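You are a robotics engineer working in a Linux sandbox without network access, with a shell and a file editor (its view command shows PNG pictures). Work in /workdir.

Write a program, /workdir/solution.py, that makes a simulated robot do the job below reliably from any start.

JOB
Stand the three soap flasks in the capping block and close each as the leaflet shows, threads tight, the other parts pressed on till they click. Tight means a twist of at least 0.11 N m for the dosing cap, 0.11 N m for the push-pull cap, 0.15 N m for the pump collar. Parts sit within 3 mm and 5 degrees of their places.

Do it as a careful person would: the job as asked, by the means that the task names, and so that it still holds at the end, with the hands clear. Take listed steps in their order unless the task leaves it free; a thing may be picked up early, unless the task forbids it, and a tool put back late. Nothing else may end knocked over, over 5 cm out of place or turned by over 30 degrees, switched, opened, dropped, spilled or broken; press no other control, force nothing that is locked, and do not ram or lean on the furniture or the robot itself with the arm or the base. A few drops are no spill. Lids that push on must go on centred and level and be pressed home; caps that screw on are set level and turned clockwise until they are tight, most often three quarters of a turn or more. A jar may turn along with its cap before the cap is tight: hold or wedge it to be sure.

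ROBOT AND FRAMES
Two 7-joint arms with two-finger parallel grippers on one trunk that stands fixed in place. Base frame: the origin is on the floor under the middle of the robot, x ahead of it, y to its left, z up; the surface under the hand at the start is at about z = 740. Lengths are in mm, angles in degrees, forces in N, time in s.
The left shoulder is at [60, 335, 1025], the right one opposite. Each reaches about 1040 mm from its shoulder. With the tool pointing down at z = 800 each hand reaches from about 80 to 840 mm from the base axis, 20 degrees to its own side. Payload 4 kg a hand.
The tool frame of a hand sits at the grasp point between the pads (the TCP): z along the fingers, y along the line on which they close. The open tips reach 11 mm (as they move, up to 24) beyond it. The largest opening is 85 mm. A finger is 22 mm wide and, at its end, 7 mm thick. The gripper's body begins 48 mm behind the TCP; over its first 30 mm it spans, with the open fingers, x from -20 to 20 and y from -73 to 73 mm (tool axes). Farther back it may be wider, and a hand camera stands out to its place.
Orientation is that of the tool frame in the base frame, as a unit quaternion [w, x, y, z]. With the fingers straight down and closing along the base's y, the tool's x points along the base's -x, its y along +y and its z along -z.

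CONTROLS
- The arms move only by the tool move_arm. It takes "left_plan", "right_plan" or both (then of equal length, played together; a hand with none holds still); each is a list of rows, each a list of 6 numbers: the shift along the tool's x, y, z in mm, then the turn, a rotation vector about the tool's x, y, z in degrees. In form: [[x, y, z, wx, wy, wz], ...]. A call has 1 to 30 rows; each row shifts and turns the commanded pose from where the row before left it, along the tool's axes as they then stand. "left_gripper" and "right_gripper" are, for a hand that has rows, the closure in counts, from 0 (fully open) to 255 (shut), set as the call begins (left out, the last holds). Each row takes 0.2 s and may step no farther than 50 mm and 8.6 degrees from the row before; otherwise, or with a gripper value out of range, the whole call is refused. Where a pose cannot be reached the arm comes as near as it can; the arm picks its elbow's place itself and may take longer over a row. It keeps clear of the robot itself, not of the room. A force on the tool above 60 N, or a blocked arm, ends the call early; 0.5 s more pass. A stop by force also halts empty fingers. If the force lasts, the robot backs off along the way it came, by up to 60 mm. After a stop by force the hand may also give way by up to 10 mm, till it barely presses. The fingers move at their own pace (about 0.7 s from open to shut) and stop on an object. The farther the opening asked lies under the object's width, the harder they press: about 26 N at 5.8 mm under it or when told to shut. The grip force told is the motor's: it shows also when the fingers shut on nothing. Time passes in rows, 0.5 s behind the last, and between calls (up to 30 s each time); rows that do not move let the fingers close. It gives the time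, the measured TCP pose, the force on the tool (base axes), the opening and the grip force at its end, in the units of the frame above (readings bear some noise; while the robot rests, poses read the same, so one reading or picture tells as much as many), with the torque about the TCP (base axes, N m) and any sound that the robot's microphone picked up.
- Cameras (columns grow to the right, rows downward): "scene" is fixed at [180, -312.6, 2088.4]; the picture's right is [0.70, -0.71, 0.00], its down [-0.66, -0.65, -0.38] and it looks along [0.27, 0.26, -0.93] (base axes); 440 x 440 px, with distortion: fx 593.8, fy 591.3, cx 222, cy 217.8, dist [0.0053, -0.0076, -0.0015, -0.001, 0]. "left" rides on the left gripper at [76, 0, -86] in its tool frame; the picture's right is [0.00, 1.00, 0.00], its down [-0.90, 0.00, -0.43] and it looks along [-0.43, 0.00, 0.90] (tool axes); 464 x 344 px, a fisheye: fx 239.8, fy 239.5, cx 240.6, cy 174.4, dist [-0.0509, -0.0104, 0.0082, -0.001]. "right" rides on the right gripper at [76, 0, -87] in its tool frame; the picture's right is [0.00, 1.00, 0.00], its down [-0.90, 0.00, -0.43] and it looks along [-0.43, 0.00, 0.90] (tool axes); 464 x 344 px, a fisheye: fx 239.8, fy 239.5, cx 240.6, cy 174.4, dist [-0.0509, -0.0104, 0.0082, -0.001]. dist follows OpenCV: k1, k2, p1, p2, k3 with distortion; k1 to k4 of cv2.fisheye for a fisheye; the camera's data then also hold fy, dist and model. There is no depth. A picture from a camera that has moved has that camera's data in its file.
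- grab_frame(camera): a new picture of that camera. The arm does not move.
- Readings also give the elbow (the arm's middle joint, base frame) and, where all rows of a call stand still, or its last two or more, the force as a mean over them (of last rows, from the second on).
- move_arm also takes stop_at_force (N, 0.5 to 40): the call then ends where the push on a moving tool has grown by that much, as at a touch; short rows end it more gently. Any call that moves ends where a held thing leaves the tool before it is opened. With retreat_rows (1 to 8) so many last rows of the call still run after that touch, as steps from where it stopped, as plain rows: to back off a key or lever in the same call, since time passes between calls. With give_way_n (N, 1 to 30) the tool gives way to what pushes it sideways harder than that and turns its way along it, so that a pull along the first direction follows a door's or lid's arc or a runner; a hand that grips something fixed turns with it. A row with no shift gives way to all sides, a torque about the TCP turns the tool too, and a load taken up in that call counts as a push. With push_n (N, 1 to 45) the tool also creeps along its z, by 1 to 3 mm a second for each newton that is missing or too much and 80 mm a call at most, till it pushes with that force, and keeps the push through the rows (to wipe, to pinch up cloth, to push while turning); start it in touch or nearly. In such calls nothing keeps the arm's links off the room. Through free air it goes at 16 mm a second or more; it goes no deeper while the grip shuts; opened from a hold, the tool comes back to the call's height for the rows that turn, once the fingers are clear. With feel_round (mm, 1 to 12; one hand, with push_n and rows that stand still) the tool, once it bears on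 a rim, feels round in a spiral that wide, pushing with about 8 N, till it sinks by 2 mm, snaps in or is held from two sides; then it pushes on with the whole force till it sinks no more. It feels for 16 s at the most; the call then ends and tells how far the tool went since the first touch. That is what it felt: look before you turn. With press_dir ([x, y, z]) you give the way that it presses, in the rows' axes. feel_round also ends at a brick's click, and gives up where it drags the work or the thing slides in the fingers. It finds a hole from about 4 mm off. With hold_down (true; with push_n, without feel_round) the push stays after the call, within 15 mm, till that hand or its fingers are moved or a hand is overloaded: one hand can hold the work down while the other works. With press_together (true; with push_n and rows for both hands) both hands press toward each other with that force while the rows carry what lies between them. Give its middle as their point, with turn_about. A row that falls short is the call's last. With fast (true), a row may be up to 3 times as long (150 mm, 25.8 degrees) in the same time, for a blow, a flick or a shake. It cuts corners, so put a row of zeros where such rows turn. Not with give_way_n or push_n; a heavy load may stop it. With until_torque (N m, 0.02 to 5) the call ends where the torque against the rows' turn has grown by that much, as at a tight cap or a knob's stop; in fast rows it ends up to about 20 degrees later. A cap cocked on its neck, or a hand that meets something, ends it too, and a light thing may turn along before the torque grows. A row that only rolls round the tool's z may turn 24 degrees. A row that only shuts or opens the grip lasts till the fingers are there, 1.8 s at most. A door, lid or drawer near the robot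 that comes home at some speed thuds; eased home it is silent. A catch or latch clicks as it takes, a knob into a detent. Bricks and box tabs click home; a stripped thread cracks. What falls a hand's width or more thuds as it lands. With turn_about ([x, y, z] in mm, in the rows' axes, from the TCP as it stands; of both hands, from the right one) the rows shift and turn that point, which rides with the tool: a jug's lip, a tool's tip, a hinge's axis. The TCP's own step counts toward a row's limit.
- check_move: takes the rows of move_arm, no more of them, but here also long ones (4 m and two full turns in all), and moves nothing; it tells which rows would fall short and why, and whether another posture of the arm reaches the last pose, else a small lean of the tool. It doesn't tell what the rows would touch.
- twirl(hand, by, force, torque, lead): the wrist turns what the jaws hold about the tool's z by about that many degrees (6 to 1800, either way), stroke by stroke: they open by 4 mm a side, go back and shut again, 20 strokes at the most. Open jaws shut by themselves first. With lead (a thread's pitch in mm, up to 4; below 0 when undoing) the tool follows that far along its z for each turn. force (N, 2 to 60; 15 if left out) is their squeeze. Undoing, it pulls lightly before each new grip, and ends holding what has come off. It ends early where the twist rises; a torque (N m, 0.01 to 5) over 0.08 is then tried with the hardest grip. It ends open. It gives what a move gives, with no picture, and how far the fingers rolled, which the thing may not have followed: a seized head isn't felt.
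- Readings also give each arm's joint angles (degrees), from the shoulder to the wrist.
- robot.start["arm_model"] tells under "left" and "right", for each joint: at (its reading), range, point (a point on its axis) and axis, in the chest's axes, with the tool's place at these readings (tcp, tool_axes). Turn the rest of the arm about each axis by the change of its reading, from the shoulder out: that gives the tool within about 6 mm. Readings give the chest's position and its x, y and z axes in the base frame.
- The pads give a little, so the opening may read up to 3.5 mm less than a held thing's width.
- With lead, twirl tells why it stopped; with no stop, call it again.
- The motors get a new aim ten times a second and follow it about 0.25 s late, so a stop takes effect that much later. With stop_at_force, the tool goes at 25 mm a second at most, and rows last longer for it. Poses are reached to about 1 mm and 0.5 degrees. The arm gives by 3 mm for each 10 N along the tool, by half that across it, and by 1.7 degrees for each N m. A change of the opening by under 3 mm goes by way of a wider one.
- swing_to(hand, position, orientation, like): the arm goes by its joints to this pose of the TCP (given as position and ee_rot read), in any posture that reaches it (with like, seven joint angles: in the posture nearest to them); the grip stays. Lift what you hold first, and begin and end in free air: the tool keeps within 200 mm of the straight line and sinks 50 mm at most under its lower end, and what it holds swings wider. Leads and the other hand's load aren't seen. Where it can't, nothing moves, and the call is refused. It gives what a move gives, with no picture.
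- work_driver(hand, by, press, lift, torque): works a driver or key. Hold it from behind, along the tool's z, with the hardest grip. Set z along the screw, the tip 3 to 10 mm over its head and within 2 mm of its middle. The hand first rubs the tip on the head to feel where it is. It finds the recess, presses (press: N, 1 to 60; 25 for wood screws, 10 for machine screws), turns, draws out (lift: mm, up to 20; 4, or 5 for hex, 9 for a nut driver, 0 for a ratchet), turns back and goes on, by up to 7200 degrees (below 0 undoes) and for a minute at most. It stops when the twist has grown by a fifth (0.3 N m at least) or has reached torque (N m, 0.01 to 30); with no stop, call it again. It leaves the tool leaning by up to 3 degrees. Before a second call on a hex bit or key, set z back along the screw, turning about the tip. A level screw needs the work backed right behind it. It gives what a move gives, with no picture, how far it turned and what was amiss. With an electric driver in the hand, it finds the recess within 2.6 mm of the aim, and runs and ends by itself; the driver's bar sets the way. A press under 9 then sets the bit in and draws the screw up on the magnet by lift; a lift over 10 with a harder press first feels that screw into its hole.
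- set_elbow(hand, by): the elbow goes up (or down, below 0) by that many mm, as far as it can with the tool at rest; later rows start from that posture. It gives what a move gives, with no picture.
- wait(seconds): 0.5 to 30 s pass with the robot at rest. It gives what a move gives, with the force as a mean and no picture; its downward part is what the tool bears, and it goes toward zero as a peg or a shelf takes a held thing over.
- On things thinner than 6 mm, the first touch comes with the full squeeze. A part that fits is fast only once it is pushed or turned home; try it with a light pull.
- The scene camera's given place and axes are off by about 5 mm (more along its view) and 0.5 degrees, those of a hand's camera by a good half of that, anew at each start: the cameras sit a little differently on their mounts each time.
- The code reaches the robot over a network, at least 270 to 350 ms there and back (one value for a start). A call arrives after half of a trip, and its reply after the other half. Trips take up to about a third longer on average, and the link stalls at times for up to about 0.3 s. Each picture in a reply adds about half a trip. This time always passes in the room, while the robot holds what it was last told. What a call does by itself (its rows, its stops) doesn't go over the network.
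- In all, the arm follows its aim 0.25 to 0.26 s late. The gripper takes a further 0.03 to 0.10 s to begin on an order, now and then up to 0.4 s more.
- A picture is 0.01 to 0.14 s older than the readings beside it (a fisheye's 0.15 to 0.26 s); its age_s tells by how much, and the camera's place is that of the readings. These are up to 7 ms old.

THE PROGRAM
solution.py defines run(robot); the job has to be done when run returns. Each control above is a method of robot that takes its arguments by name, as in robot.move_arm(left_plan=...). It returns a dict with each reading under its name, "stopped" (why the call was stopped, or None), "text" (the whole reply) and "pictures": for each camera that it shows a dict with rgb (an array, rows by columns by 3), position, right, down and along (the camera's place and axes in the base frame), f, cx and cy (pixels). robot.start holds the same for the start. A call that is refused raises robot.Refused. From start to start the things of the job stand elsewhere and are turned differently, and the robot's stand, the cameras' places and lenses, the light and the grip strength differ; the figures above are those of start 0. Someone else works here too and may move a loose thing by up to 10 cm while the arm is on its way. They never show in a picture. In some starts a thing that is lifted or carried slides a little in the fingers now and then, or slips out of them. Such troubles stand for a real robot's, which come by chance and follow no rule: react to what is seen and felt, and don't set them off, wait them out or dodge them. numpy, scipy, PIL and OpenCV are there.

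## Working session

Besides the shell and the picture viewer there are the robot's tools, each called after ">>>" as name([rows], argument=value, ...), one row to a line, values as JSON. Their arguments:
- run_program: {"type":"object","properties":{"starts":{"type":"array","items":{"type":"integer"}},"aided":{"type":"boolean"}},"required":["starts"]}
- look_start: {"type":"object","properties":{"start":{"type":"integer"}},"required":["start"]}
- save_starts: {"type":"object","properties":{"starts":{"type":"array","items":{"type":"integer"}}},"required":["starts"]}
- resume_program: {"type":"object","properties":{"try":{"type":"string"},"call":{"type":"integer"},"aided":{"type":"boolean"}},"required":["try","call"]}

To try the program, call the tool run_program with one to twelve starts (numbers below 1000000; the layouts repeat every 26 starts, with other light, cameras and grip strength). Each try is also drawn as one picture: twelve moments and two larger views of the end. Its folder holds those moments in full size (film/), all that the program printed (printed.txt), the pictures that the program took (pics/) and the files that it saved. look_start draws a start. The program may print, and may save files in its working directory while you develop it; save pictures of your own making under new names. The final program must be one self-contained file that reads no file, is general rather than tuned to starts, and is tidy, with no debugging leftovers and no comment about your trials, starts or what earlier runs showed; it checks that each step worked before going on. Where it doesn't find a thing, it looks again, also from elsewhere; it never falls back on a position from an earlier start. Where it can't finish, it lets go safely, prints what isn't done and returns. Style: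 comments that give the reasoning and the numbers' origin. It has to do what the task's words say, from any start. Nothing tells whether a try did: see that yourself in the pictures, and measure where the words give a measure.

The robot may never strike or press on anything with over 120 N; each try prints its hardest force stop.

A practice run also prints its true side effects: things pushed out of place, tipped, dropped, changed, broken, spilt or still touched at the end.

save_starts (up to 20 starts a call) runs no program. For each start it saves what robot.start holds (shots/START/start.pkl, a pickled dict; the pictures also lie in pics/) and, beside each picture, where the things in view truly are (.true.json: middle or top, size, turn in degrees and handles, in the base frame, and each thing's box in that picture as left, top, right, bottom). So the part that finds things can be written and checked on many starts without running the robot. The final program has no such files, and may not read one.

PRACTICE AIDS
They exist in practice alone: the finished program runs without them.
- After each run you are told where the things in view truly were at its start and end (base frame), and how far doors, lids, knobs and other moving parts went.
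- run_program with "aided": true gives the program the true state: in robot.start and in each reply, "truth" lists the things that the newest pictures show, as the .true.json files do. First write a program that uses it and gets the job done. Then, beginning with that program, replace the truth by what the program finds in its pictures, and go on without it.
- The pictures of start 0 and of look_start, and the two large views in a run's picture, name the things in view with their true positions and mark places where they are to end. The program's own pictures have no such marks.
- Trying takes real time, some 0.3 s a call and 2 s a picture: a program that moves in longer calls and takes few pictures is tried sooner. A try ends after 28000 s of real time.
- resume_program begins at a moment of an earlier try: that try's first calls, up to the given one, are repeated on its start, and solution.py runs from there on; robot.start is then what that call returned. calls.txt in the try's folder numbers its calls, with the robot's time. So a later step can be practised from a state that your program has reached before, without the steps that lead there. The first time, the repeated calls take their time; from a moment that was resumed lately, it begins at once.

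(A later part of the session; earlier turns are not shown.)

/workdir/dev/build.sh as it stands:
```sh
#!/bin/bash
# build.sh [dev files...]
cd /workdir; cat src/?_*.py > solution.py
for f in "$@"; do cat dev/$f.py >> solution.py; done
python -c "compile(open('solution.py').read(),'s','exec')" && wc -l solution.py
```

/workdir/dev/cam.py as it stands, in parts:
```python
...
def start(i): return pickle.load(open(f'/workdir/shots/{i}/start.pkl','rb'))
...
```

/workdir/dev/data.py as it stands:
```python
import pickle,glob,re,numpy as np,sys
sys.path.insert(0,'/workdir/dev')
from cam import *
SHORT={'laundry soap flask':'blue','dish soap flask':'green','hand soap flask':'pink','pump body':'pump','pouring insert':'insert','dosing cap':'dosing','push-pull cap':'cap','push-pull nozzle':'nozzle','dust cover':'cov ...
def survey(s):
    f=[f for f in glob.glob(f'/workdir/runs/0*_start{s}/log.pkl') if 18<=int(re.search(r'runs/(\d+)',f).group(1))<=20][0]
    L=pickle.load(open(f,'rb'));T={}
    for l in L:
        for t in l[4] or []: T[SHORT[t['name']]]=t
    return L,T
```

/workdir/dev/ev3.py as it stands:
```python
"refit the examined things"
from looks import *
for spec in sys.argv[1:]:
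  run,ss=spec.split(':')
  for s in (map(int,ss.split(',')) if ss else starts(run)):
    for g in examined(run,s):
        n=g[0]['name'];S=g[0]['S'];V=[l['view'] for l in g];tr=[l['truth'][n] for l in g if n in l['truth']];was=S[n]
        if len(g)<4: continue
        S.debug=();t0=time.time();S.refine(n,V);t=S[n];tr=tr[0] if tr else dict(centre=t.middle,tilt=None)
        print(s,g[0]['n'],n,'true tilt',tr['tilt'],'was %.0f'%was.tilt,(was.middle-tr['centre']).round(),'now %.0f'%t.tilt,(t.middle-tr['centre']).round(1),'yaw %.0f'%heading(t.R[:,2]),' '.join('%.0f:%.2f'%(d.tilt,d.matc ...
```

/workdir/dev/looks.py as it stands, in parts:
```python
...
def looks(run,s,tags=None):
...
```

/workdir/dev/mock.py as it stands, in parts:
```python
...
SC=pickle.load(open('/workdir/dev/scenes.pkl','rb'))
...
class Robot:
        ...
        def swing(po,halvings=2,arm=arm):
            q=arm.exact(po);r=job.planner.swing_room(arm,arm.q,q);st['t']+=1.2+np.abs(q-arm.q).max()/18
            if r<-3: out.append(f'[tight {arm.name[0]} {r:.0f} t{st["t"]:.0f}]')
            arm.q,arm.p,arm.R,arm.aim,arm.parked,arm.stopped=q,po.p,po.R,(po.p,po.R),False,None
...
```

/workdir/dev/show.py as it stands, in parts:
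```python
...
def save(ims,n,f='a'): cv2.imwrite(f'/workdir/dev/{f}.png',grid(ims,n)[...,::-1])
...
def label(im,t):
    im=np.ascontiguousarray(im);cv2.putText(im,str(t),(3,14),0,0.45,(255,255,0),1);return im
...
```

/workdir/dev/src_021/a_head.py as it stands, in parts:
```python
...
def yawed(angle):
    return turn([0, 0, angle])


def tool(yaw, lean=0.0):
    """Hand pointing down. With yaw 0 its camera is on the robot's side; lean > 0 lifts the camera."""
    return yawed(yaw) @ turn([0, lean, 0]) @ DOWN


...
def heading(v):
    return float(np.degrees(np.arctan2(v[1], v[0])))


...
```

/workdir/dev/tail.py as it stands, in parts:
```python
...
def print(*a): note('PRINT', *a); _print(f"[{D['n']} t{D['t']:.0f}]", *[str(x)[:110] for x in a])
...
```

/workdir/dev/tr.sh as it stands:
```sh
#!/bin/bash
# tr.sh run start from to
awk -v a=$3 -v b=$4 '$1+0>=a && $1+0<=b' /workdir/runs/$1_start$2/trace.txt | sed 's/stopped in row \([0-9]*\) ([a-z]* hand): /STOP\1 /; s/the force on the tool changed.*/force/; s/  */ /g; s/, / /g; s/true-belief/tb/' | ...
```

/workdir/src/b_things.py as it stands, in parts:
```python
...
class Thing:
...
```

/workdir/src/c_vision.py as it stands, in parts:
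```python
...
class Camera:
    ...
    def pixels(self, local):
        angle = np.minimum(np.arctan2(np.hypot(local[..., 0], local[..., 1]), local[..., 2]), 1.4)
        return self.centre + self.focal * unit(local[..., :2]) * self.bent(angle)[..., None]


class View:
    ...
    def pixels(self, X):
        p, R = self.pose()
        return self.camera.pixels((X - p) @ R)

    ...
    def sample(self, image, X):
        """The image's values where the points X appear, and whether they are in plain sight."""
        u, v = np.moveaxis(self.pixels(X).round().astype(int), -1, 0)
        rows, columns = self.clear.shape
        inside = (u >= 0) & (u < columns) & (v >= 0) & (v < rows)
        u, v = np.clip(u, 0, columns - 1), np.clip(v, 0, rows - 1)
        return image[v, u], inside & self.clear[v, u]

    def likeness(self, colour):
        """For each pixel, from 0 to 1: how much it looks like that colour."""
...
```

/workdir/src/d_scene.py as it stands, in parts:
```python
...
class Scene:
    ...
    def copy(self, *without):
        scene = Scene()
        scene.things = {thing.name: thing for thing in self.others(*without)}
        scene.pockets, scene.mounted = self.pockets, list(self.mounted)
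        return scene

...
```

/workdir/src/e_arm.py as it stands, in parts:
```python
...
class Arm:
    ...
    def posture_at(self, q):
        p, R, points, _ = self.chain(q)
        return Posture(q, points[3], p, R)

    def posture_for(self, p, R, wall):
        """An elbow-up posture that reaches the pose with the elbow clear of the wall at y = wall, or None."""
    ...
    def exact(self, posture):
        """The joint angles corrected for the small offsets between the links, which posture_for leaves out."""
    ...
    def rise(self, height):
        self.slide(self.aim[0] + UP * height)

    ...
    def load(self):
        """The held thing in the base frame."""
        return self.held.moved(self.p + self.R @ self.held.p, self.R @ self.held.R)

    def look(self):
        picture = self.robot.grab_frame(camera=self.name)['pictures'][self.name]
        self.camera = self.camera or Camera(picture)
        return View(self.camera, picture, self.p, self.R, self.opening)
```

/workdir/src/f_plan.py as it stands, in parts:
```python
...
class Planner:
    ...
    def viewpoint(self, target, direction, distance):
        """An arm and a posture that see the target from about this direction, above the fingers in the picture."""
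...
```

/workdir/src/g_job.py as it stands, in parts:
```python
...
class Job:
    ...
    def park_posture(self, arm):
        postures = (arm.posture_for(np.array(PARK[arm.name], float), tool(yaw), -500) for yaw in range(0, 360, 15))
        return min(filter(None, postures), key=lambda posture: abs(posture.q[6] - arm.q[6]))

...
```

>>> run_program(starts=[0,2,5,11], aided=true)

```text
start 0: the program ran to its end; ended at 87 s after 25 calls; force stops 0; side effects: none; picture: runs/023_start0/film.png
truly, at the start (base frame, mm): laundry soap flask middle [619.0, 311.0, 800.0], turned -8.0 degrees; dish soap flask middle [510.0, 414.0, 800.0], turned -93.0 degrees; hand soap flask middle [706.0, 233.0, 800.0], turned -177.0 degrees; pump body middle [701.0, -259.0, 811.0], turned -90.0 degrees; pouring insert middle [708.0, 84.0, 753.0], turned -89.0 degrees; dosing cap middle [800.0, -216.0, 760.0], turned 60.0 degrees; push-pull cap middle [363.0, -44.0, 758.0], turned -80.0 degrees; push-pull nozzle middle [457.0, 15.0, 749.0], turned -148.0 degrees; dust cover middle [471.0, 100.0, 754.0], turned -159.0 degrees; pump collar middle [591.0, -338.0, 749.0], turned 144.0 degrees; pump head middle [559.0, -267.0, 762.0], turned -105.0 degrees; closure board middle [633.0, -197.0, 789.0], turned -90.0 degrees
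truly, at the end (base frame, mm): laundry soap flask middle [619.0, 311.0, 800.0], turned -8.0 degrees; dish soap flask middle [510.0, 414.0, 800.0], turned -93.0 degrees; hand soap flask middle [706.0, 233.0, 800.0], turned -177.0 degrees; pump body middle [701.0, -259.0, 811.0], turned -90.0 degrees; pouring insert middle [708.0, 84.0, 753.0], turned -89.0 degrees; dosing cap middle [800.0, -216.0, 760.0], turned 60.0 degrees; push-pull cap middle [363.0, -44.0, 758.0], turned -80.0 degrees; push-pull nozzle middle [457.0, 15.0, 749.0], turned -148.0 degrees; dust cover middle [471.0, 100.0, 754.0], turned -159.0 degrees; pump collar middle [591.0, -338.0, 749.0], turned 144.0 degrees; pump head middle [559.0, -267.0, 762.0], turned -105.0 degrees; closure board middle [633.0, -197.0, 789.0], turned -90.0 degrees
[24 t84] the hand has run into something
[25 t86] Not done: blue flask, green flask, pink flask, insert, dosing cap, push-pull cap, nozzle, dust cover, pump, co

start 2: the program ran to its end; ended at 773 s after 282 calls; force stops 0; side effects: none; picture: runs/023_start2/film.png
truly, at the start (base frame, mm): laundry soap flask middle [758.0, 361.0, 800.0], turned -147.0 degrees; dish soap flask middle [698.0, 189.0, 800.0], turned 116.0 degrees; hand soap flask middle [621.0, 321.0, 800.0], turned -78.0 degrees; pump body middle [701.0, -359.0, 811.0], turned -90.0 degrees; pouring insert middle [491.0, -368.0, 753.0], turned -46.0 degrees; dosing cap middle [699.0, -121.0, 760.0], turned 37.0 degrees; push-pull cap middle [653.0, -484.0, 758.0], turned 162.0 degrees; push-pull nozzle middle [486.0, -297.0, 749.0], turned 99.0 degrees; dust cover middle [466.0, -60.0, 754.0], turned -56.0 degrees; pump collar middle [856.0, -193.0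, 749.0], turned 6.0 degrees; pump head middle [606.0, -351.0, 762.0], turned 104.0 degrees; closure board middle [633.0, -297.0, 789.0], turned -90.0 degrees
truly, at the end (base frame, mm): laundry soap flask middle [758.0, 361.0, 800.0], turned -147.0 degrees; dish soap flask middle [698.0, 189.0, 800.0], turned 116.0 degrees; hand soap flask middle [621.0, 321.0, 800.0], turned -78.0 degrees; pump body middle [701.0, -359.0, 811.0], turned -90.0 degrees; pouring insert middle [491.0, -368.0, 753.0], turned -46.0 degrees; dosing cap middle [460.0, 180.0, 760.0], turned 133.0 degrees; push-pull cap middle [653.0, -484.0, 758.0], turned 162.0 degrees; push-pull nozzle middle [459.0, 99.0, 749.0], turned 62.0 degrees; dust cover middle [428.0, -117.0, 754.0], turned -161.0 degrees; pump collar middle [519.0, 79.0, 756.0], turned 90.0 degrees; pump head middle [606.0, -351.0, 762.0], turned 104.0 degrees; closure board middle [633.0, -297.0, 789.0], turned -90.0 degrees
[185 t523] collar the collar is not where it was
[227 t633] dust cover the dust cover is not where it was
[282 t773] Not done: blue flask, green flask, pink flask, insert, dosing cap, push-pull cap, nozzle, dust cover, pump, co

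start 5: the program ran to its end; ended at 891 s after 310 calls; force stops 0; side effects: none; picture: runs/023_start5/film.png
truly, at the start (base frame, mm): laundry soap flask middle [672.0, 270.0, 800.0], turned -123.0 degrees; dish soap flask middle [714.0, 442.0, 800.0], turned -149.0 degrees; hand soap flask middle [421.0, 321.0, 800.0], turned -145.0 degrees; pump body middle [746.0, -318.0, 811.0], turned -93.0 degrees; pouring insert middle [579.0, 114.0, 753.0], turned -112.0 degrees; dosing cap middle [587.0, -334.0, 770.0], turned 110.0 degrees; push-pull cap middle [895.0, -388.0, 758.0], turned -26.0 degrees; push-pull nozzle middle [928.0, -202.0, 749.0], turned 176.0 degrees; dust cover middle [583.0, 18.0, 754.0], turned -16.0 degrees; pump collar middle [485.0, -289.0, 749.0], turned -147.0 degrees; pump head middle [638.0, -112.0, 752.0], turned -123.0 degrees; closure board middle [681.0, -253.0, 789.0], turned -93.0 degrees
truly, at the end (base frame, mm): laundry soap flask middle [672.0, 270.0, 800.0], turned -123.0 degrees; dish soap flask middle [714.0, 442.0, 800.0], turned -149.0 degrees; hand soap flask middle [421.0, 321.0, 800.0], turned -145.0 degrees; pump body middle [746.0, -318.0, 811.0], turned -93.0 degrees; pouring insert middle [579.0, 114.0, 753.0], turned -112.0 degrees; dosing cap middle [481.0, 99.0, 760.0], turned 105.0 degrees; push-pull cap middle [895.0, -388.0, 758.0], turned -26.0 degrees; push-pull nozzle middle [479.0, -59.0, 749.0], turned -63.0 degrees; dust cover middle [458.0, 21.0, 754.0], turned -78.0 degrees; pump collar middle [540.0, -101.0, 756.0], turned 90.0 degrees; pump head middle [588.0, -91.0, 752.0], turned -120.0 degrees; closure board middle [681.0, -253.0, 789.0], turned -93.0 degrees
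[190 t557] collar the collar is not where it was
[310 t890] Not done: blue flask, green flask, pink flask, insert, dosing cap, push-pull cap, nozzle, dust cover, pump, co

start 11: the program ran to its end; ended at 501 s after 182 calls; force stops 0; side effects: none; picture: runs/023_start11/film.png
truly, at the start (base frame, mm): laundry soap flask middle [675.0, 203.0, 800.0], turned -51.0 degrees; dish soap flask middle [522.0, 204.0, 800.0], turned -152.0 degrees; hand soap flask middle [556.0, 378.0, 800.0], turned -71.0 degrees; pump body middle [691.0, -347.0, 811.0], turned -86.0 degrees; pouring insert middle [466.0, -356.0, 753.0], turned -165.0 degrees; dosing cap middle [832.0, -463.0, 760.0], turned -137.0 degrees; push-pull cap middle [444.0, -49.0, 758.0], turned 91.0 degrees; push-pull nozzle middle [424.0, -413.0, 749.0], turned 154.0 degrees; dust cover middle [827.0, -330.0, 754.0], turned 98.0 degrees; pump collar middle [489.0, 9.0, 749.0], turned -64.0 degrees; pump head middle [612.0, -193.0, 762.0], turned -122.0 degrees; closure board middle [619.0, -289.0, 789.0], turned -86.0 degrees
truly, at the end (base frame, mm): 
[60 t174] nozzle the robot refused a swing (it found no way there; nothing moved)
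[107 t294] collar the collar is not where it was
[126 t342] dust cover the dust cover is not where it was
[182 t501] Not done: blue flask, green flask, pink flask, insert, dosing cap, push-pull cap, nozzle, dust cover, pump, co
```

```bash
cd /workdir && dev/tr.sh 023 0 18 30 260; echo; dev/tr.sh 023 11 52 60 200; echo; dev/tr.sh 023 11 88 126 150 | grep -v "set_open\|travel"; cd dev; python ev3.py 023:2,5,11
```

```text
18 t43 . sw r overview<survey 0 [629.8 -129.8 1060.0] e [-0.2 0.2 0. ] F [0.0 -0.2 0.6] Tz -0.02 w 85.1 0.1 
20 t47 . sw r overview<survey 0 [570.2 -290.3 1050.2] e [ 0.2 -0.3 0.2] F [-0.2 -0.4 -0.2] Tz 0.01 w 85.1 0.0 
22 t50 . sw r overview<survey 0 [399.3 -350.2 1070.3] e [-0.7 -0.2 0.3] F [-0.6 0.7 1.2] Tz -0.02 w 85.1 0.2 
23 t81 . mo l set_opening<close_ups 1 [400.2 480.2 1070.0] e [0.2 0.2 0. ] F [-0.7 0.2 -0.2] Tz 0.02 w 85.3 0.0 
24 t84 . sw l travel<close_ups 0 [501.9 515.5 983.7] e [ -8. -19.7 13.2] F [-0.1 -1.0 -0.6] Tz 0.01 w 85.3 0.1 stopped (left hand): the arm was blocked (forearm on something outside); the commanded pose is now the measure 
24 t84 PRINT the hand has run into something
25 t86 . sw l park<withdraw 0 [400.1 479.6 1069.4] e [ 0.1 -0.4 -0.6] F [-0.6 0.1 0.2] Tz 0.01 w 85.3 0.0 
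25 t86 PRINT Not done: blue flask green flask pink flask insert dosing cap push-pull cap nozzle dust cover pump collar pump head.
25 t86 END cpu 63

52 t156 . sw r take_hold<pick 0 [439.3 -417.0 793.1] e [-0.4 -0.2 0. ] F [0.3 -0.1 1.1] Tz -0.01 w 32.3 0.0 
53 t158 . mo r take_hold<pick 6 [439.7 -416.9 769.0] e [-0. -0.1 -0.4] F [-0.2 0.4 0.1] Tz 0.0 w 32.3 0.0 
54 t159 . mo r set_opening<grip 1 [439.6 -416.9 769.0] e [-0.1 -0.1 -0.4] F [0.6 -0.2 0.4] Tz 0.01 w 17.0 27.3 
55 t160 . mo r rise<pick 2 [439.6 -417.7 808.0] e [-0.1 -0.9 -0.1] F [0.5 -0.4 -0.2] Tz 0.01 w 17.0 26.9 
56 t172 . sw r travel<set_down 0 [381.3 -93.7 860.5] e [ 0.1 -0.5 0.5] F [-0.6 -0.1 0.6] Tz 0.0 w 17.0 26.8 
57 t172 REFUSED swing_to it found no way there; nothing moved
58 t172 REFUSED swing_to it found no way there; nothing moved
59 t174 . sw r travel<set_down 0 [373.8 -103.2 829.7] e [-0.6 0.1 -0.3] F [-0.1 0.5 -0.4] Tz 0.02 w 17.0 27.0 
60 t174 REFUSED swing_to it found no way there; nothing moved
60 t174 PRINT nozzle the robot refused a swing (it found no way there; nothing moved)

90 t255 . mo r bear_down<set_down 19 [462.5 20.3 770.2] e [-1. 0.3 11.8] F [-0.8 -0.2 1.1] Tz 0.0 w 32.9 26.9 STOP16 force
92 t257 . mo r rise<let_go 3 [462.9 20.0 822.2] e [ 0.4 -0.3 -0.9] F [0.4 0.2 -0.2] Tz 0.02 w 46.9 0.1 
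95 t264 LOOK close_ups collar tb [ 0. -2. -0.5] tool [0.2 2. 0.5] tilt 90 yaw 90.0 foot 735.0
98 t271 LOOK close_ups collar tb [ 0. -2. -0.5] tool [-1.6 -0. 1.3] tilt 90 yaw 90.0 foot 735.0
101 t277 LOOK close_ups collar tb [ 0. -2. -0.5] tool [ 0.3 -2. 0.4] tilt 90 yaw 90.0 foot 735.0
104 t284 LOOK close_ups collar tb [ 0. -2. -0.5] tool [-2. 0.5 0.3] tilt 90 yaw 90.0 foot 735.0
104 t284 PICK collar right lean 34/56 cost 28 open 46 from [472.4 17.8 756.5] tilt 90 to [480. 20. 740.] held [-13.3 0. 25. ]
107 t294 LOOK sight collar tb [-1.4 0.2 -0.5] tool [-0.9 -0.2 1.2] tilt 90 yaw 90.0 foot 735.0
107 t294 TRACK collar None None
107 t294 PRINT collar the collar is not where it was
110 t300 LOOK close_ups dust cover tb [ 1.5 -1.2 0. ] tool [1.1 1.5 0.1] tilt 0 yaw 98.0 foot 740.0
115 t316 LOOK close_ups dust cover tb [ 1.5 -1.2 0. ] tool [-1.2 -1.2 1. ] tilt 0 yaw 98.0 foot 740.0
119 t323 LOOK close_ups dust cover tb [ 1.5 -1.2 0. ] tool [ 0.2 -1.9 -0.1] tilt 0 yaw 98.0 foot 740.0
122 t330 LOOK close_ups dust cover tb [ 1.5 -1.2 0. ] tool [1.7 0.7 0.2] tilt 0 yaw 98.0 foot 740.0
122 t330 PICK dust cover right lean 36/54 cost 23 open 42 from [ 826.3 -329.7 740. ] tilt 0 to [494.5 100. 753.8] held [ 6.7 0. 31. ]
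126 t342 LOOK sight dust cover tb [50.7 49.7 -0. ] tool [-57.3 -0.2 41.8] tilt 0 yaw 98.0 foot 740.0
126 t342 TRACK dust cover None None
126 t342 PRINT dust cover the dust cover is not where it was
126 t342 PICK dosing cap right lean 56/34 cost 19 open 50 from [ 831.7 -463.3 740. ] tilt 0 to [500. 100. 758.] held [-21.6 0. 30.2]
2 25 nozzle true tilt 0 was 0 [-1. -1.  0.] now 0 [ 0.1 -0.2  0. ] yaw -66 0:0.90 90:0.82  0s
2 56 nozzle true tilt 89 was 90 [ 1. -1.  1.] now 90 [-0.  -0.5  1.2] yaw 0 0:0.84 90:0.95  0s
2 81 nozzle true tilt 180 was 0 [-1.  2.  0.] now 0 [0.  0.4 0. ] yaw -60 0:0.92 90:0.84  0s
2 106 nozzle true tilt 89 was 90 [-2.  1.  1.] now 90 [-0.1 -0.3  1.2] yaw 39 0:0.83 90:0.92  0s
2 130 nozzle true tilt 0 was 0 [1. 1. 0.] now 0 [-0.4 -0.1  0. ] yaw -56 0:0.93 90:0.84  0s
2 143 collar true tilt 0 was 0 [-1. -0.  0.] now 0 [ 0.4 -0.1  0. ] yaw -67 0:0.91 90:0.41  0s
2 173 collar true tilt 90 was 90 [1. 1. 0.] now 90 [2.  0.2 0.5] yaw 0 0:0.20 90:0.59  1s
2 188 dust cover true tilt 0 was 0 [-1.  1.  1.] now 0 [-0.1  0.6  0.5] yaw -57 0:0.75 90:0.63  1s
2 214 dust cover true tilt 89 was 90 [ 0. -3. -0.] now 90 [ 0.5  0.5 -0.2] yaw 0 0:0.57 90:0.91  1s
2 245 dosing cap true tilt 89 was 90 [0. 6. 1.] now 90 [1.1 0.2 1. ] yaw 0 0:0.51 90:0.95  0s
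2 271 dosing cap true tilt 180 was 0 [0. 0. 0.] now 0 [ 0.3 -0.3  0. ] yaw -62 0:0.91 90:0.47  0s
5 25 dosing cap true tilt 0 was 0 [-1. -1. -0.] now 0 [-0.3 -0.4 -0.5] yaw -20 0:0.91 90:0.46 11:0.58  1s
5 38 nozzle true tilt 0 was 0 [ 1. -1.  0.] now 0 [ 1.1 -0.8  0. ] yaw -39 0:0.93 90:0.85  0s
5 62 nozzle true tilt 89 was 90 [ 0. -1.  1.] now 90 [-0.5 -0.3  1.2] yaw 159 0:0.83 90:0.94  0s
5 86 nozzle true tilt None was 0 [ 0.  1. -0.] now 0 [0. 0. 0.] yaw -29 0:0.92 90:0.84  0s
5 111 nozzle true tilt 89 was 90 [0. 0. 1.] now 90 [-0.9 -0.3  1.2] yaw 139 0:0.83 90:0.94  0s
5 137 nozzle true tilt 0 was 0 [ 1. -1.  0.] now 0 [-0.5 -0.7  0. ] yaw -19 0:0.93 90:0.85  0s
5 149 collar true tilt 0 was 0 [ 1. -1.  0.] now 0 [ 0.2 -0.8  0. ] yaw -15 0:0.86 90:0.27  0s
5 178 collar true tilt 90 was 90 [0. 1. 0.] now 90 [ 0.9 -0.   0.5] yaw -179 0:0.26 90:0.67  0s
5 194 dust cover true tilt 0 was 0 [-1.  1.  1.] now 0 [-0.9  0.3  0.5] yaw -15 0:0.72 90:0.62  1s
5 220 dust cover true tilt 89 was 90 [ 0. -2. -0.] now 90 [ 0.6 -0.4 -0.2] yaw -0 0:0.60 90:0.92  1s
5 244 dust cover true tilt 180 was 0 [ 2. -1.  0.] now 0 [-0.2 -0.2  0.5] yaw -15 0:0.55 90:0.54  1s
5 268 dosing cap true tilt 89 was 90 [0. 6. 1.] now 90 [ 0.4 -0.3  1. ] yaw -1 0:0.50 90:0.94  1s
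5 298 dosing cap true tilt 180 was 0 [-1.  1.  0.] now 0 [-0.6 -0.3  0. ] yaw -18 0:0.95 90:0.51  1s
11 25 pump head true tilt 0 was 0 [ 7. -5. -0.] now 0 [ 7.  -4.6  0. ] yaw 0 0:0.81 73:0.24 20:0.43  3s
11 39 nozzle true tilt 0 was 0 [-2. -2.  0.] now 0 [-0.9  0.4  0. ] yaw -1 0:0.87 90:0.80  1s
11 69 collar true tilt 0 was 0 [ 0. -1. -0.] now 0 [-0.3 -0.7  0. ] yaw 3 0:0.81 90:0.32  1s
11 95 collar true tilt 90 was 90 [0. 2. 0.] now 90 [ 1.4 -0.2  0.5] yaw -0 0:0.27 90:0.65  1s
11 110 dust cover true tilt 0 was 0 [-2.  1.  0.] now 0 [-0.7  0.3  0.5] yaw 11 0:0.76 90:0.59  1s
11 144 dosing cap true tilt 89 was 90 [-1.  5.  1.] now 90 [ 0.2 -0.3  1. ] yaw -1 0:0.50 90:0.93  1s
11 172 dosing cap true tilt None was 0 [ 0. -1. -0.] now 0 [0. 0. 0.] yaw -4 0:0.91 90:0.48  1s
```

View /workdir/runs/023_start0/film.png

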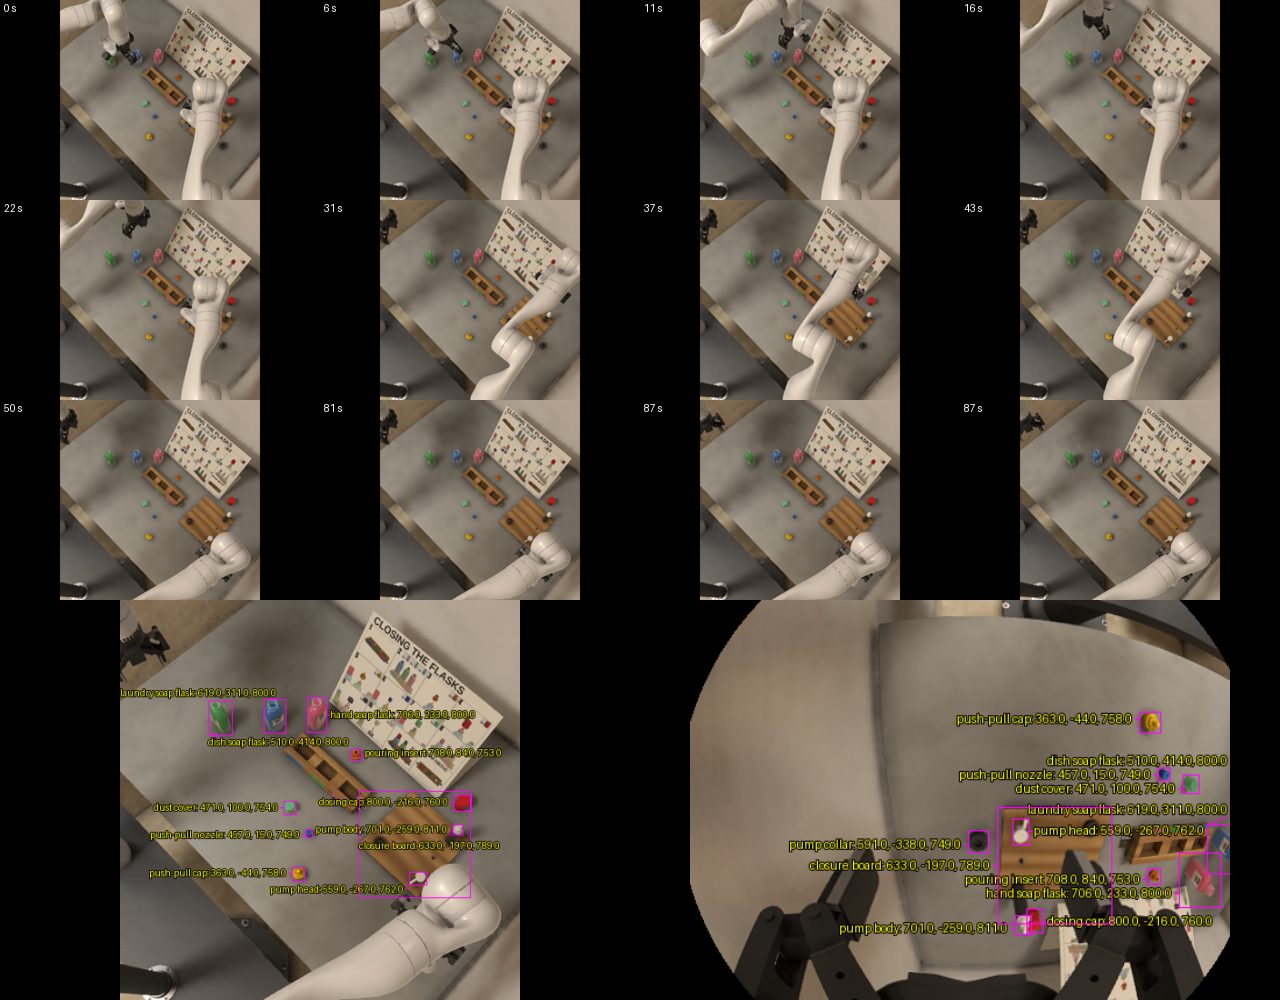

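```bash
cd /workdir && ls runs/023_start0/pics | head -40; cd dev; cat > /tmp/v.py <<'E'
import sys;sys.path.insert(0,'/workdir/dev')
from looks import *
ims=[]
for s in (0,2,5):
  for l in looks('023',s,['overview']):
    if l['arm']=='left' and abs(abs(heading(l['R'][:,0]))-90)<10: ims.append(show.label(l['view'].rgb.astype('u1'),f"{s} {l['p'].round()} {heading(l['R'][:,0]):.0f}"))
show.save(ims,3)
E
python /tmp/v.py; tail -5 ../runs/023_start0/calls.txt | cut -c1-400
```

```text
000_left.json
000_left.png
000_right.json
000_right.png
000_scene.json
000_scene.png
005_left.json
005_left.png
009_left.json
009_left.png
012_left.json
012_left.png
015_left.json
015_left.png
020_right.json
020_right.png
023_right.json
023_right.png
026_right.json
026_right.png
028_right.json
028_right.png
21 47.6 s grab_frame
22 49.7 s swing_to
23 80.7 s move_arm
24 83.8 s swing_to
25 86.5 s swing_to
```

View /workdir/dev/a.png

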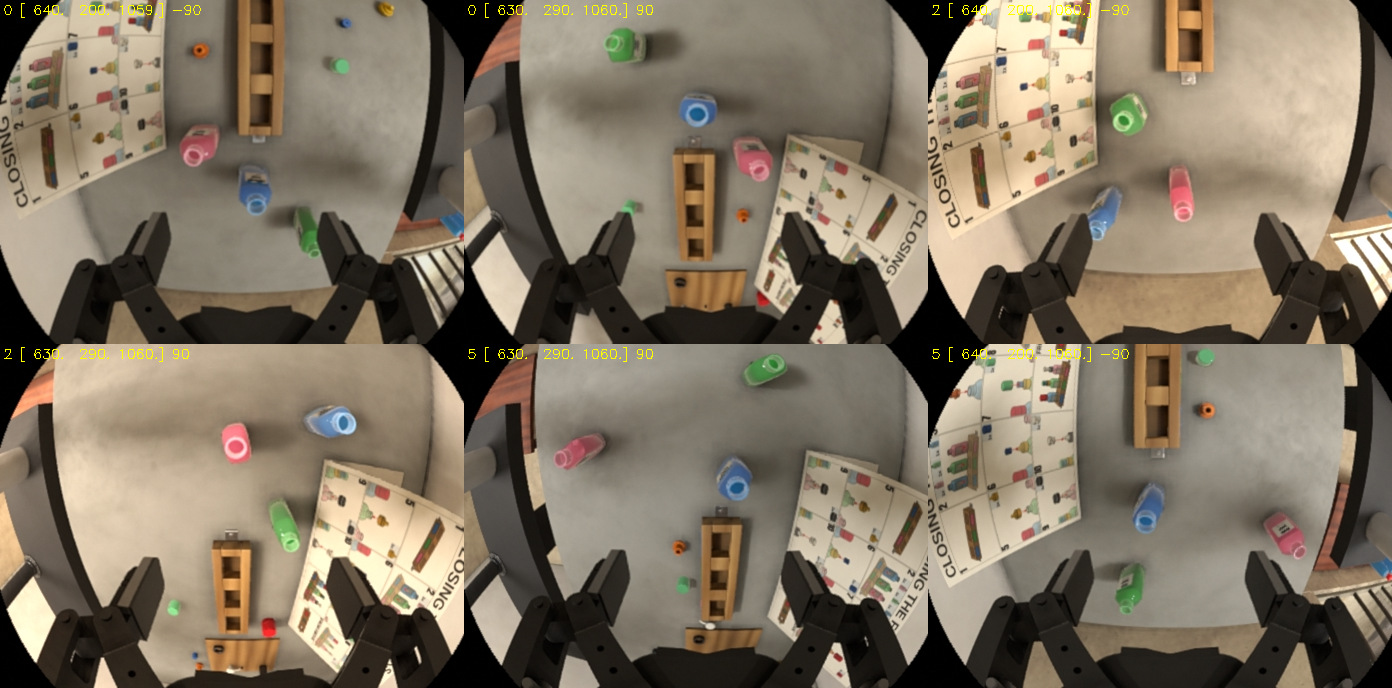

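```bash
cd /workdir && cat > /tmp/t.py <<'E'
import sys;sys.path.insert(0,'/workdir/dev')
from mock import *
job=Job(Robot(0));S=job.scene;P=job.planner
for k,(p,R) in SC[0][0].items(): S.things[k]=Thing(k,p,R)
S.pockets=SC[0][1]
L=job.arms[0];L.q=L.exact(job.park_posture(L))
t=S['green flask'];arm,po=P.viewpoint(t.middle,yawed(90)@[1,0,.8],300);print(po.p,po.wrist,po.elbow,po.q)
for q in np.linspace(L.q,po.q,8): a=L.posture_at(q);print(a.p,a.wrist,a.elbow)
print(job.arms[0].robot.start.keys())
E
python /tmp/t.py; cat > dev/x3.py <<'E'


def _do(job):
    for arm in job.arms:
        arm.rise(max(1100 - arm.p[2], 1))
    arm = job.arms[0]; i = 0
    for p, yaw, lean in (((500, 330, 1150), 90, 55), ((500, 330, 1150), 90, 90), ((480, 380, 1150), 135, 70), ((480, 300, 1150), 45, 80)):
        for y in (yaw + 180,):
            po = arm.posture_for(np.array(p, float), tool(y, lean) if 0 else tool(yaw, -lean) @ yawed(0), -500) or arm.posture_for(np.array(p, float), tool(yaw + 180, lean), -500)
            if not po: print('no', p, yaw, lean); continue
            arm.swing(po); v = arm.look(); print(v.given_p, v.given_R[:, 2], po.wrist, po.elbow)
Job.do = _do; Job.withdraw = lambda job: 0
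E
python - <<'E'
import sys;sys.path.insert(0,'/workdir/dev')
from mock import *
job=Job(Robot(0));arm=job.arms[0]
for p in ((500,330,1150),(500,450,1150),(550,450,1200)):
  for yaw in range(0,360,45):
    for lean in (-90,-60,60,90):
        R=tool(yaw,lean);po=arm.posture_for(np.array(p,float),R,-500)
        if po and (R@[-.43,0,.9])[1]>.5 and po.wrist[0]>250: print(p,yaw,lean,R@[-.43,0,.9],po.wrist,po.elbow)
E
```

```text
[509.6 535.3 970.5] [ 509.6  734.4 1207.7] [ 311.1  512.6 1309. ] [-36.   47.5  13.   62.3 -36.1 101.9 -40.2]
[ 400.  480. 1070.] [ 400.   480.  1379.7] [ 134.1  323.1 1439.1]
[ 419.8  480.4 1060.3] [ 431.   497.4 1369.3] [ 172.7  328.7 1430.3]
[ 439.5  482.8 1046.6] [ 459.9  522.2 1353.1] [ 209.6  343.3 1418. ]
[ 458.2  487.6 1030.2] [ 484.7  554.2 1331.5] [ 242.7  366.2 1402.2]
[ 475.2  494.9 1012.8] [ 503.7  592.6 1305.3] [ 270.5  396.5 1383.1]
[490.1 505.  995.8] [ 515.3  636.4 1275.1] [ 291.4  432.9 1360.9]
[502.5 518.5 980.7] [ 518.3  684.4 1241.8] [ 304.4  473.8 1335.8]
[511.7 535.8 968.7] [ 511.8  734.9 1206. ] [ 308.6  517.5 1307.9]
dict_keys(['stopped', 'text', 't', 'left_position', 'left_ee_rot', 'left_contact_force', 'left_wrist_torque', 'left_gripper_width', 'left_gripper_force', 'left_joint angles', 'left_elbow', 'right_position', 'right_ee_rot', 'right_contact_force', 'right_wrist_torque', 'right_gripper_width', 'right_gripper_force', 'right_joint angles', 'right_elbow', 'chest position', 'chest axes', 'pictures', 'arm_model'])
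(500, 330, 1150) 45 -90 [0.6 0.6 0.4] [ 281.  111. 1150.] [ 128.5  186.3 1414.4]
(500, 330, 1150) 45 -60 [ 0.7  0.7 -0.1] [ 310.3  140.3 1304.8] [  57.6  268.3 1441.1]
(500, 330, 1150) 90 -90 [0.  0.9 0.4] [ 500.    20.3 1150. ] [ 269.2  132.2 1331.8]
(500, 330, 1150) 90 -60 [ 0.   1.  -0.1] [ 500.    61.8 1304.8] [ 222.8  186.4 1385.4]
(500, 330, 1150) 225 90 [ 0.6  0.6 -0.4] [ 281.  111. 1150.] [ 128.5  186.3 1414.4]
(500, 330, 1150) 270 60 [ 0.   0.6 -0.8] [ 500.    61.8 1304.8] [ 222.8  186.4 1385.4]
(500, 330, 1150) 270 90 [ 0.   0.9 -0.4] [ 500.    20.3 1150. ] [ 269.2  132.2 1331.8]
(500, 450, 1150) 90 -90 [0.  0.9 0.4] [ 500.   140.3 1150. ] [ 271.3  188.7 1360.2]
(500, 450, 1150) 90 -60 [ 0.   1.  -0.1] [ 500.   181.8 1304.8] [ 207.7  235.6 1407.4]
(500, 450, 1150) 270 60 [ 0.   0.6 -0.8] [ 500.   181.8 1304.8] [ 207.7  235.6 1407.4]
(500, 450, 1150) 270 90 [ 0.   0.9 -0.4] [ 500.   140.3 1150. ] [ 271.3  188.7 1360.2]
(550, 450, 1200) 45 -90 [0.6 0.6 0.4] [ 331.  231. 1200.] [ 121.4  250.3 1433.5]
(550, 450, 1200) 45 -60 [ 0.7  0.7 -0.1] [ 360.3  260.3 1354.8] [  59.1  280.  1442.7]
(550, 450, 1200) 90 -90 [0.  0.9 0.4] [ 550.   140.3 1200. ] [ 283.7  199.2 1356.4]
(550, 450, 1200) 90 -60 [ 0.   1.  -0.1] [ 550.   181.8 1354.8] [ 242.9  237.9 1392.5]
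(550, 450, 1200) 225 90 [ 0.6  0.6 -0.4] [ 331.  231. 1200.] [ 121.4  250.3 1433.5]
(550, 450, 1200) 270 60 [ 0.   0.6 -0.8] [ 550.   181.8 1354.8] [ 242.9  237.9 1392.5]
(550, 450, 1200) 270 90 [ 0.   0.9 -0.4] [ 550.   140.3 1200. ] [ 283.7  199.2 1356.4]
```

```bash
cd /workdir && cat > dev/x3.py <<'E'


def _do(job):
    for arm in job.arms:
        arm.rise(max(1100 - arm.p[2], 1))
    r = job.arms[1]; r.swing(job.park_posture(r))
    arm = job.arms[0]
    for p, yaw, lean in (((500, 330, 1150), 270, 60), ((500, 330, 1150), 270, 90), ((500, 330, 1150), 90, -60), ((450, 200, 1150), 180, -45)):
        po = arm.posture_for(np.array(p, float), tool(yaw, lean), -500)
        if not po: print('no', p, yaw, lean); continue
        arm.swing(po); v = arm.look()
Job.do = _do; Job.withdraw = lambda job: 0
E
dev/build.sh tail x3
```

```text
1935 solution.py
```

>>> run_program(starts=[0,5])

```text
start 0: the program ran to its end; ended at 37 s after 9 calls; force stops 0; side effects: none; picture: runs/024_start0/film.png
truly, at the start (base frame, mm): laundry soap flask middle [619.0, 311.0, 800.0], turned -8.0 degrees; dish soap flask middle [510.0, 414.0, 800.0], turned -93.0 degrees; hand soap flask middle [706.0, 233.0, 800.0], turned -177.0 degrees; pump body middle [701.0, -259.0, 811.0], turned -90.0 degrees; pouring insert middle [708.0, 84.0, 753.0], turned -89.0 degrees; dosing cap middle [800.0, -216.0, 760.0], turned 60.0 degrees; push-pull cap middle [363.0, -44.0, 758.0], turned -80.0 degrees; push-pull nozzle middle [457.0, 15.0, 749.0], turned -148.0 degrees; dust cover middle [471.0, 100.0, 754.0], turned -159.0 degrees; pump collar middle [591.0, -338.0, 749.0], turned 144.0 degrees; pump head middle [559.0, -267.0, 762.0], turned -105.0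 degrees; closure board middle [633.0, -197.0, 789.0], turned -90.0 degrees
truly, at the end (base frame, mm): laundry soap flask middle [619.0, 311.0, 800.0], turned -8.0 degrees; dish soap flask middle [510.0, 414.0, 800.0], turned -93.0 degrees; hand soap flask middle [706.0, 233.0, 800.0], turned -177.0 degrees; pump body middle [701.0, -259.0, 811.0], turned -90.0 degrees; pouring insert middle [708.0, 84.0, 753.0], turned -89.0 degrees; dosing cap middle [800.0, -216.0, 760.0], turned 60.0 degrees; push-pull cap middle [363.0, -44.0, 758.0], turned -80.0 degrees; push-pull nozzle middle [457.0, 15.0, 749.0], turned -148.0 degrees; dust cover middle [471.0, 100.0, 754.0], turned -159.0 degrees; pump collar middle [591.0, -338.0, 749.0], turned 144.0 degrees; pump head middle [559.0, -267.0, 762.0], turned -105.0 degrees; closure board middle [633.0, -197.0, 789.0], turned -90.0 degrees
[9 t36] no (450, 200, 1150) 180 -45
[9 t36] Not done: blue flask, green flask, pink flask, insert, dosing cap, push-pull cap, nozzle, dust cover, pump, co

start 5: the program ran to its end; ended at 27 s after 9 calls; force stops 0; side effects: none; picture: runs/024_start5/film.png
truly, at the start (base frame, mm): laundry soap flask middle [672.0, 270.0, 800.0], turned -123.0 degrees; dish soap flask middle [714.0, 442.0, 800.0], turned -149.0 degrees; hand soap flask middle [421.0, 321.0, 800.0], turned -145.0 degrees; pump body middle [746.0, -318.0, 811.0], turned -93.0 degrees; pouring insert middle [579.0, 114.0, 753.0], turned -112.0 degrees; dosing cap middle [587.0, -334.0, 770.0], turned 110.0 degrees; push-pull cap middle [895.0, -388.0, 758.0], turned -26.0 degrees; push-pull nozzle middle [928.0, -202.0, 749.0], turned 176.0 degrees; dust cover middle [583.0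, 18.0, 754.0], turned -16.0 degrees; pump collar middle [485.0, -289.0, 749.0], turned -147.0 degrees; pump head middle [638.0, -112.0, 752.0], turned -123.0 degrees; closure board middle [681.0, -253.0, 789.0], turned -93.0 degrees
truly, at the end (base frame, mm): laundry soap flask middle [672.0, 270.0, 800.0], turned -123.0 degrees; dish soap flask middle [714.0, 442.0, 800.0], turned -149.0 degrees; hand soap flask middle [421.0, 321.0, 800.0], turned -145.0 degrees; pump body middle [746.0, -318.0, 811.0], turned -93.0 degrees; pouring insert middle [579.0, 114.0, 753.0], turned -112.0 degrees; dosing cap middle [587.0, -334.0, 770.0], turned 110.0 degrees; push-pull cap middle [895.0, -388.0, 758.0], turned -26.0 degrees; push-pull nozzle middle [928.0, -202.0, 749.0], turned 176.0 degrees; dust cover middle [583.0, 18.0, 754.0], turned -16.0 degrees; pump collar middle [485.0, -289.0, 749.0], turned -147.0 degrees; pump head middle [638.0, -112.0, 752.0], turned -123.0 degrees; closure board middle [681.0, -253.0, 789.0], turned -93.0 degrees
[9 t27] no (450, 200, 1150) 180 -45
[9 t27] Not done: blue flask, green flask, pink flask, insert, dosing cap, push-pull cap, nozzle, dust cover, pump, co
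```

```bash
cd /workdir/dev; cat > /tmp/v.py <<'E'
import sys;sys.path.insert(0,'/workdir/dev')
from looks import *
ims=[]
for s in (0,5):
  for l in looks('024',s):
    v=l['view'];im=v.rgb.astype('u1').copy()
    for X in ([518,750,1240],[518,750,740]):
        u=v.pixels(np.array(X,float));cv2.circle(im,(int(u[0]),int(u[1])),4,(255,0,255),1)
    if v.given_R[2,1]>0: im=im[::-1,::-1]
    ims.append(show.label(im,f"{s} {v.given_p.round()}"))
show.save(ims,3)
E
python /tmp/v.py
```

```text
(no output)
```

View /workdir/dev/a.png

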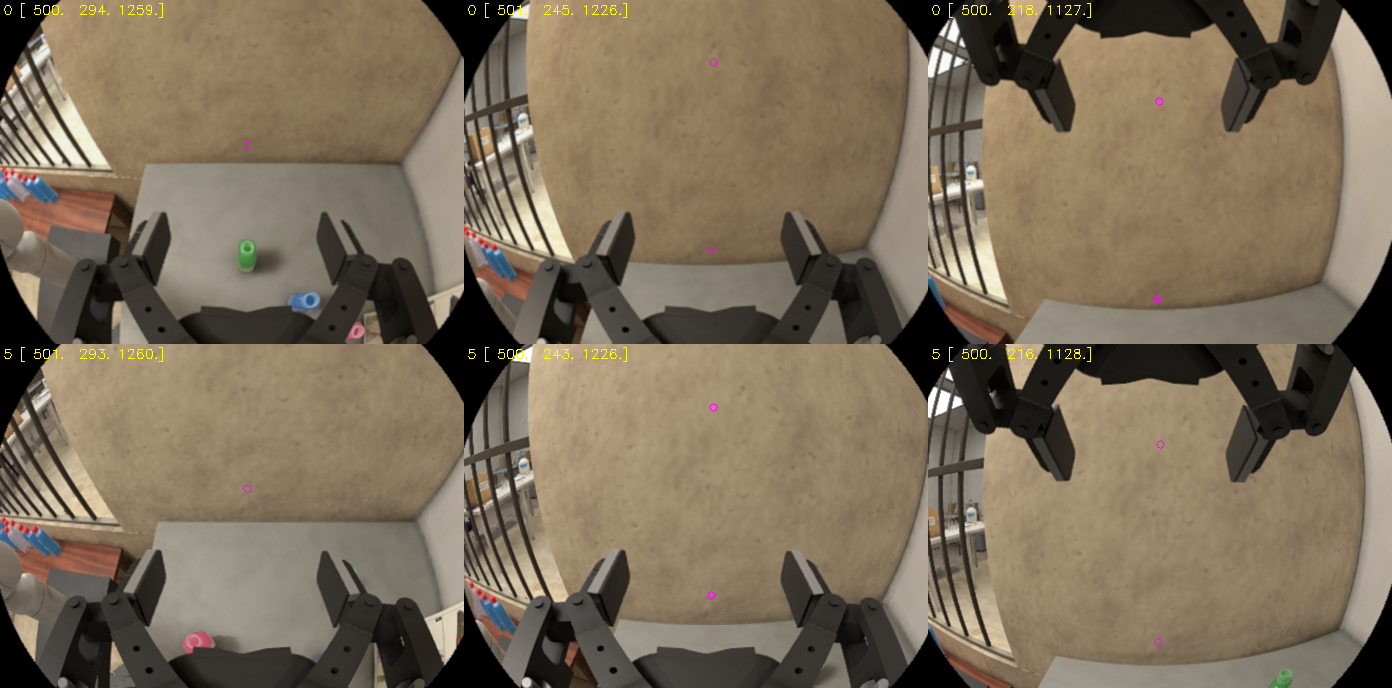

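```bash
cd /workdir/dev; cat > /tmp/v.py <<'E'
import sys;sys.path.insert(0,'/workdir/dev')
from looks import *
SC=pickle.load(open('scenes.pkl','rb'))
for s in range(26):
    V,cams,T=load(s);bp,bR=SC[s][0]['block'];res=[]
    for x in (450,600,750):
        ys=np.arange(480,800,2.);X=np.c_[np.full(len(ys),x),ys,np.full(len(ys),740)];tot=0;c=0
        for v in V:
            if v.hand!='left': continue
            v.likeness('wood');sat,ok=v.sample(v.maps['hsv'][1],X);tot=tot+sat*ok;c=c+ok
        m=np.where(c>0,tot/np.maximum(c,1),np.nan);k=[i for i in range(len(ys)-8) if np.all(np.nan_to_num(m[i:i+25],nan=1)>.13) and not np.isnan(m[i])]
        res.append(round(ys[k[0]]-bp[1]) if k else None)
    print(s,bp[:2].round(),round(heading(bR[:,0])),res,end=' | ')
E
python /tmp/v.py
```

```text
0 [612. 101.] 0 [587, 585, 587] | 1 [661. 101.] 0 [591, 593, 589] | 2 [611.  -0.] 0 [600, 598, 598] | 3 [662.   0.] 0 [590, 590, 588] | 4 [711.  -0.] 0 [598, 598, 598] | 5 [660.  49.] 0 [589, 591, 591] | 6 [661. 101.] 0 [593, 591, 593] | 7 [662.  -0.] 0 [588, 588, 592] | 8 [660. 100.] 0 [594, 594, 590] | 9 [611.  50.] 0 [586, 430, 584] | 10 [661.  51.] 0 [593, 593, 563] | 11 [611.  -1.] 0 [593, 595, 595] | 12 [661.  50.] 0 [582, 588, 588] | 13 [661. 101.] 0 [593, 591, 595] | 14 [611.  99.] 0 [595, 587, 587] | 15 [611. 100.] 0 [594, 592, 590] | 16 [612. 100.] 0 [592, 380, 592] | 17 [661.   1.] 0 [589, 585, 587] | 18 [660.  50.] 0 [596, 592, 592] | 19 [662.  51.] 0 [597, 597, 597] | 20 [611.   0.] 0 [588, 588, 588] | 21 [661.   1.] 0 [589, 589, 587] | 22 [611.  99.] 0 [597, 599, 601] | 23 [661.   1.] 0 [593, 593, 595] | 24 [661.  50.] 0 [592, 590, 588] | 25 [661.  99.] 0 [591, 591, 381] | 
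```

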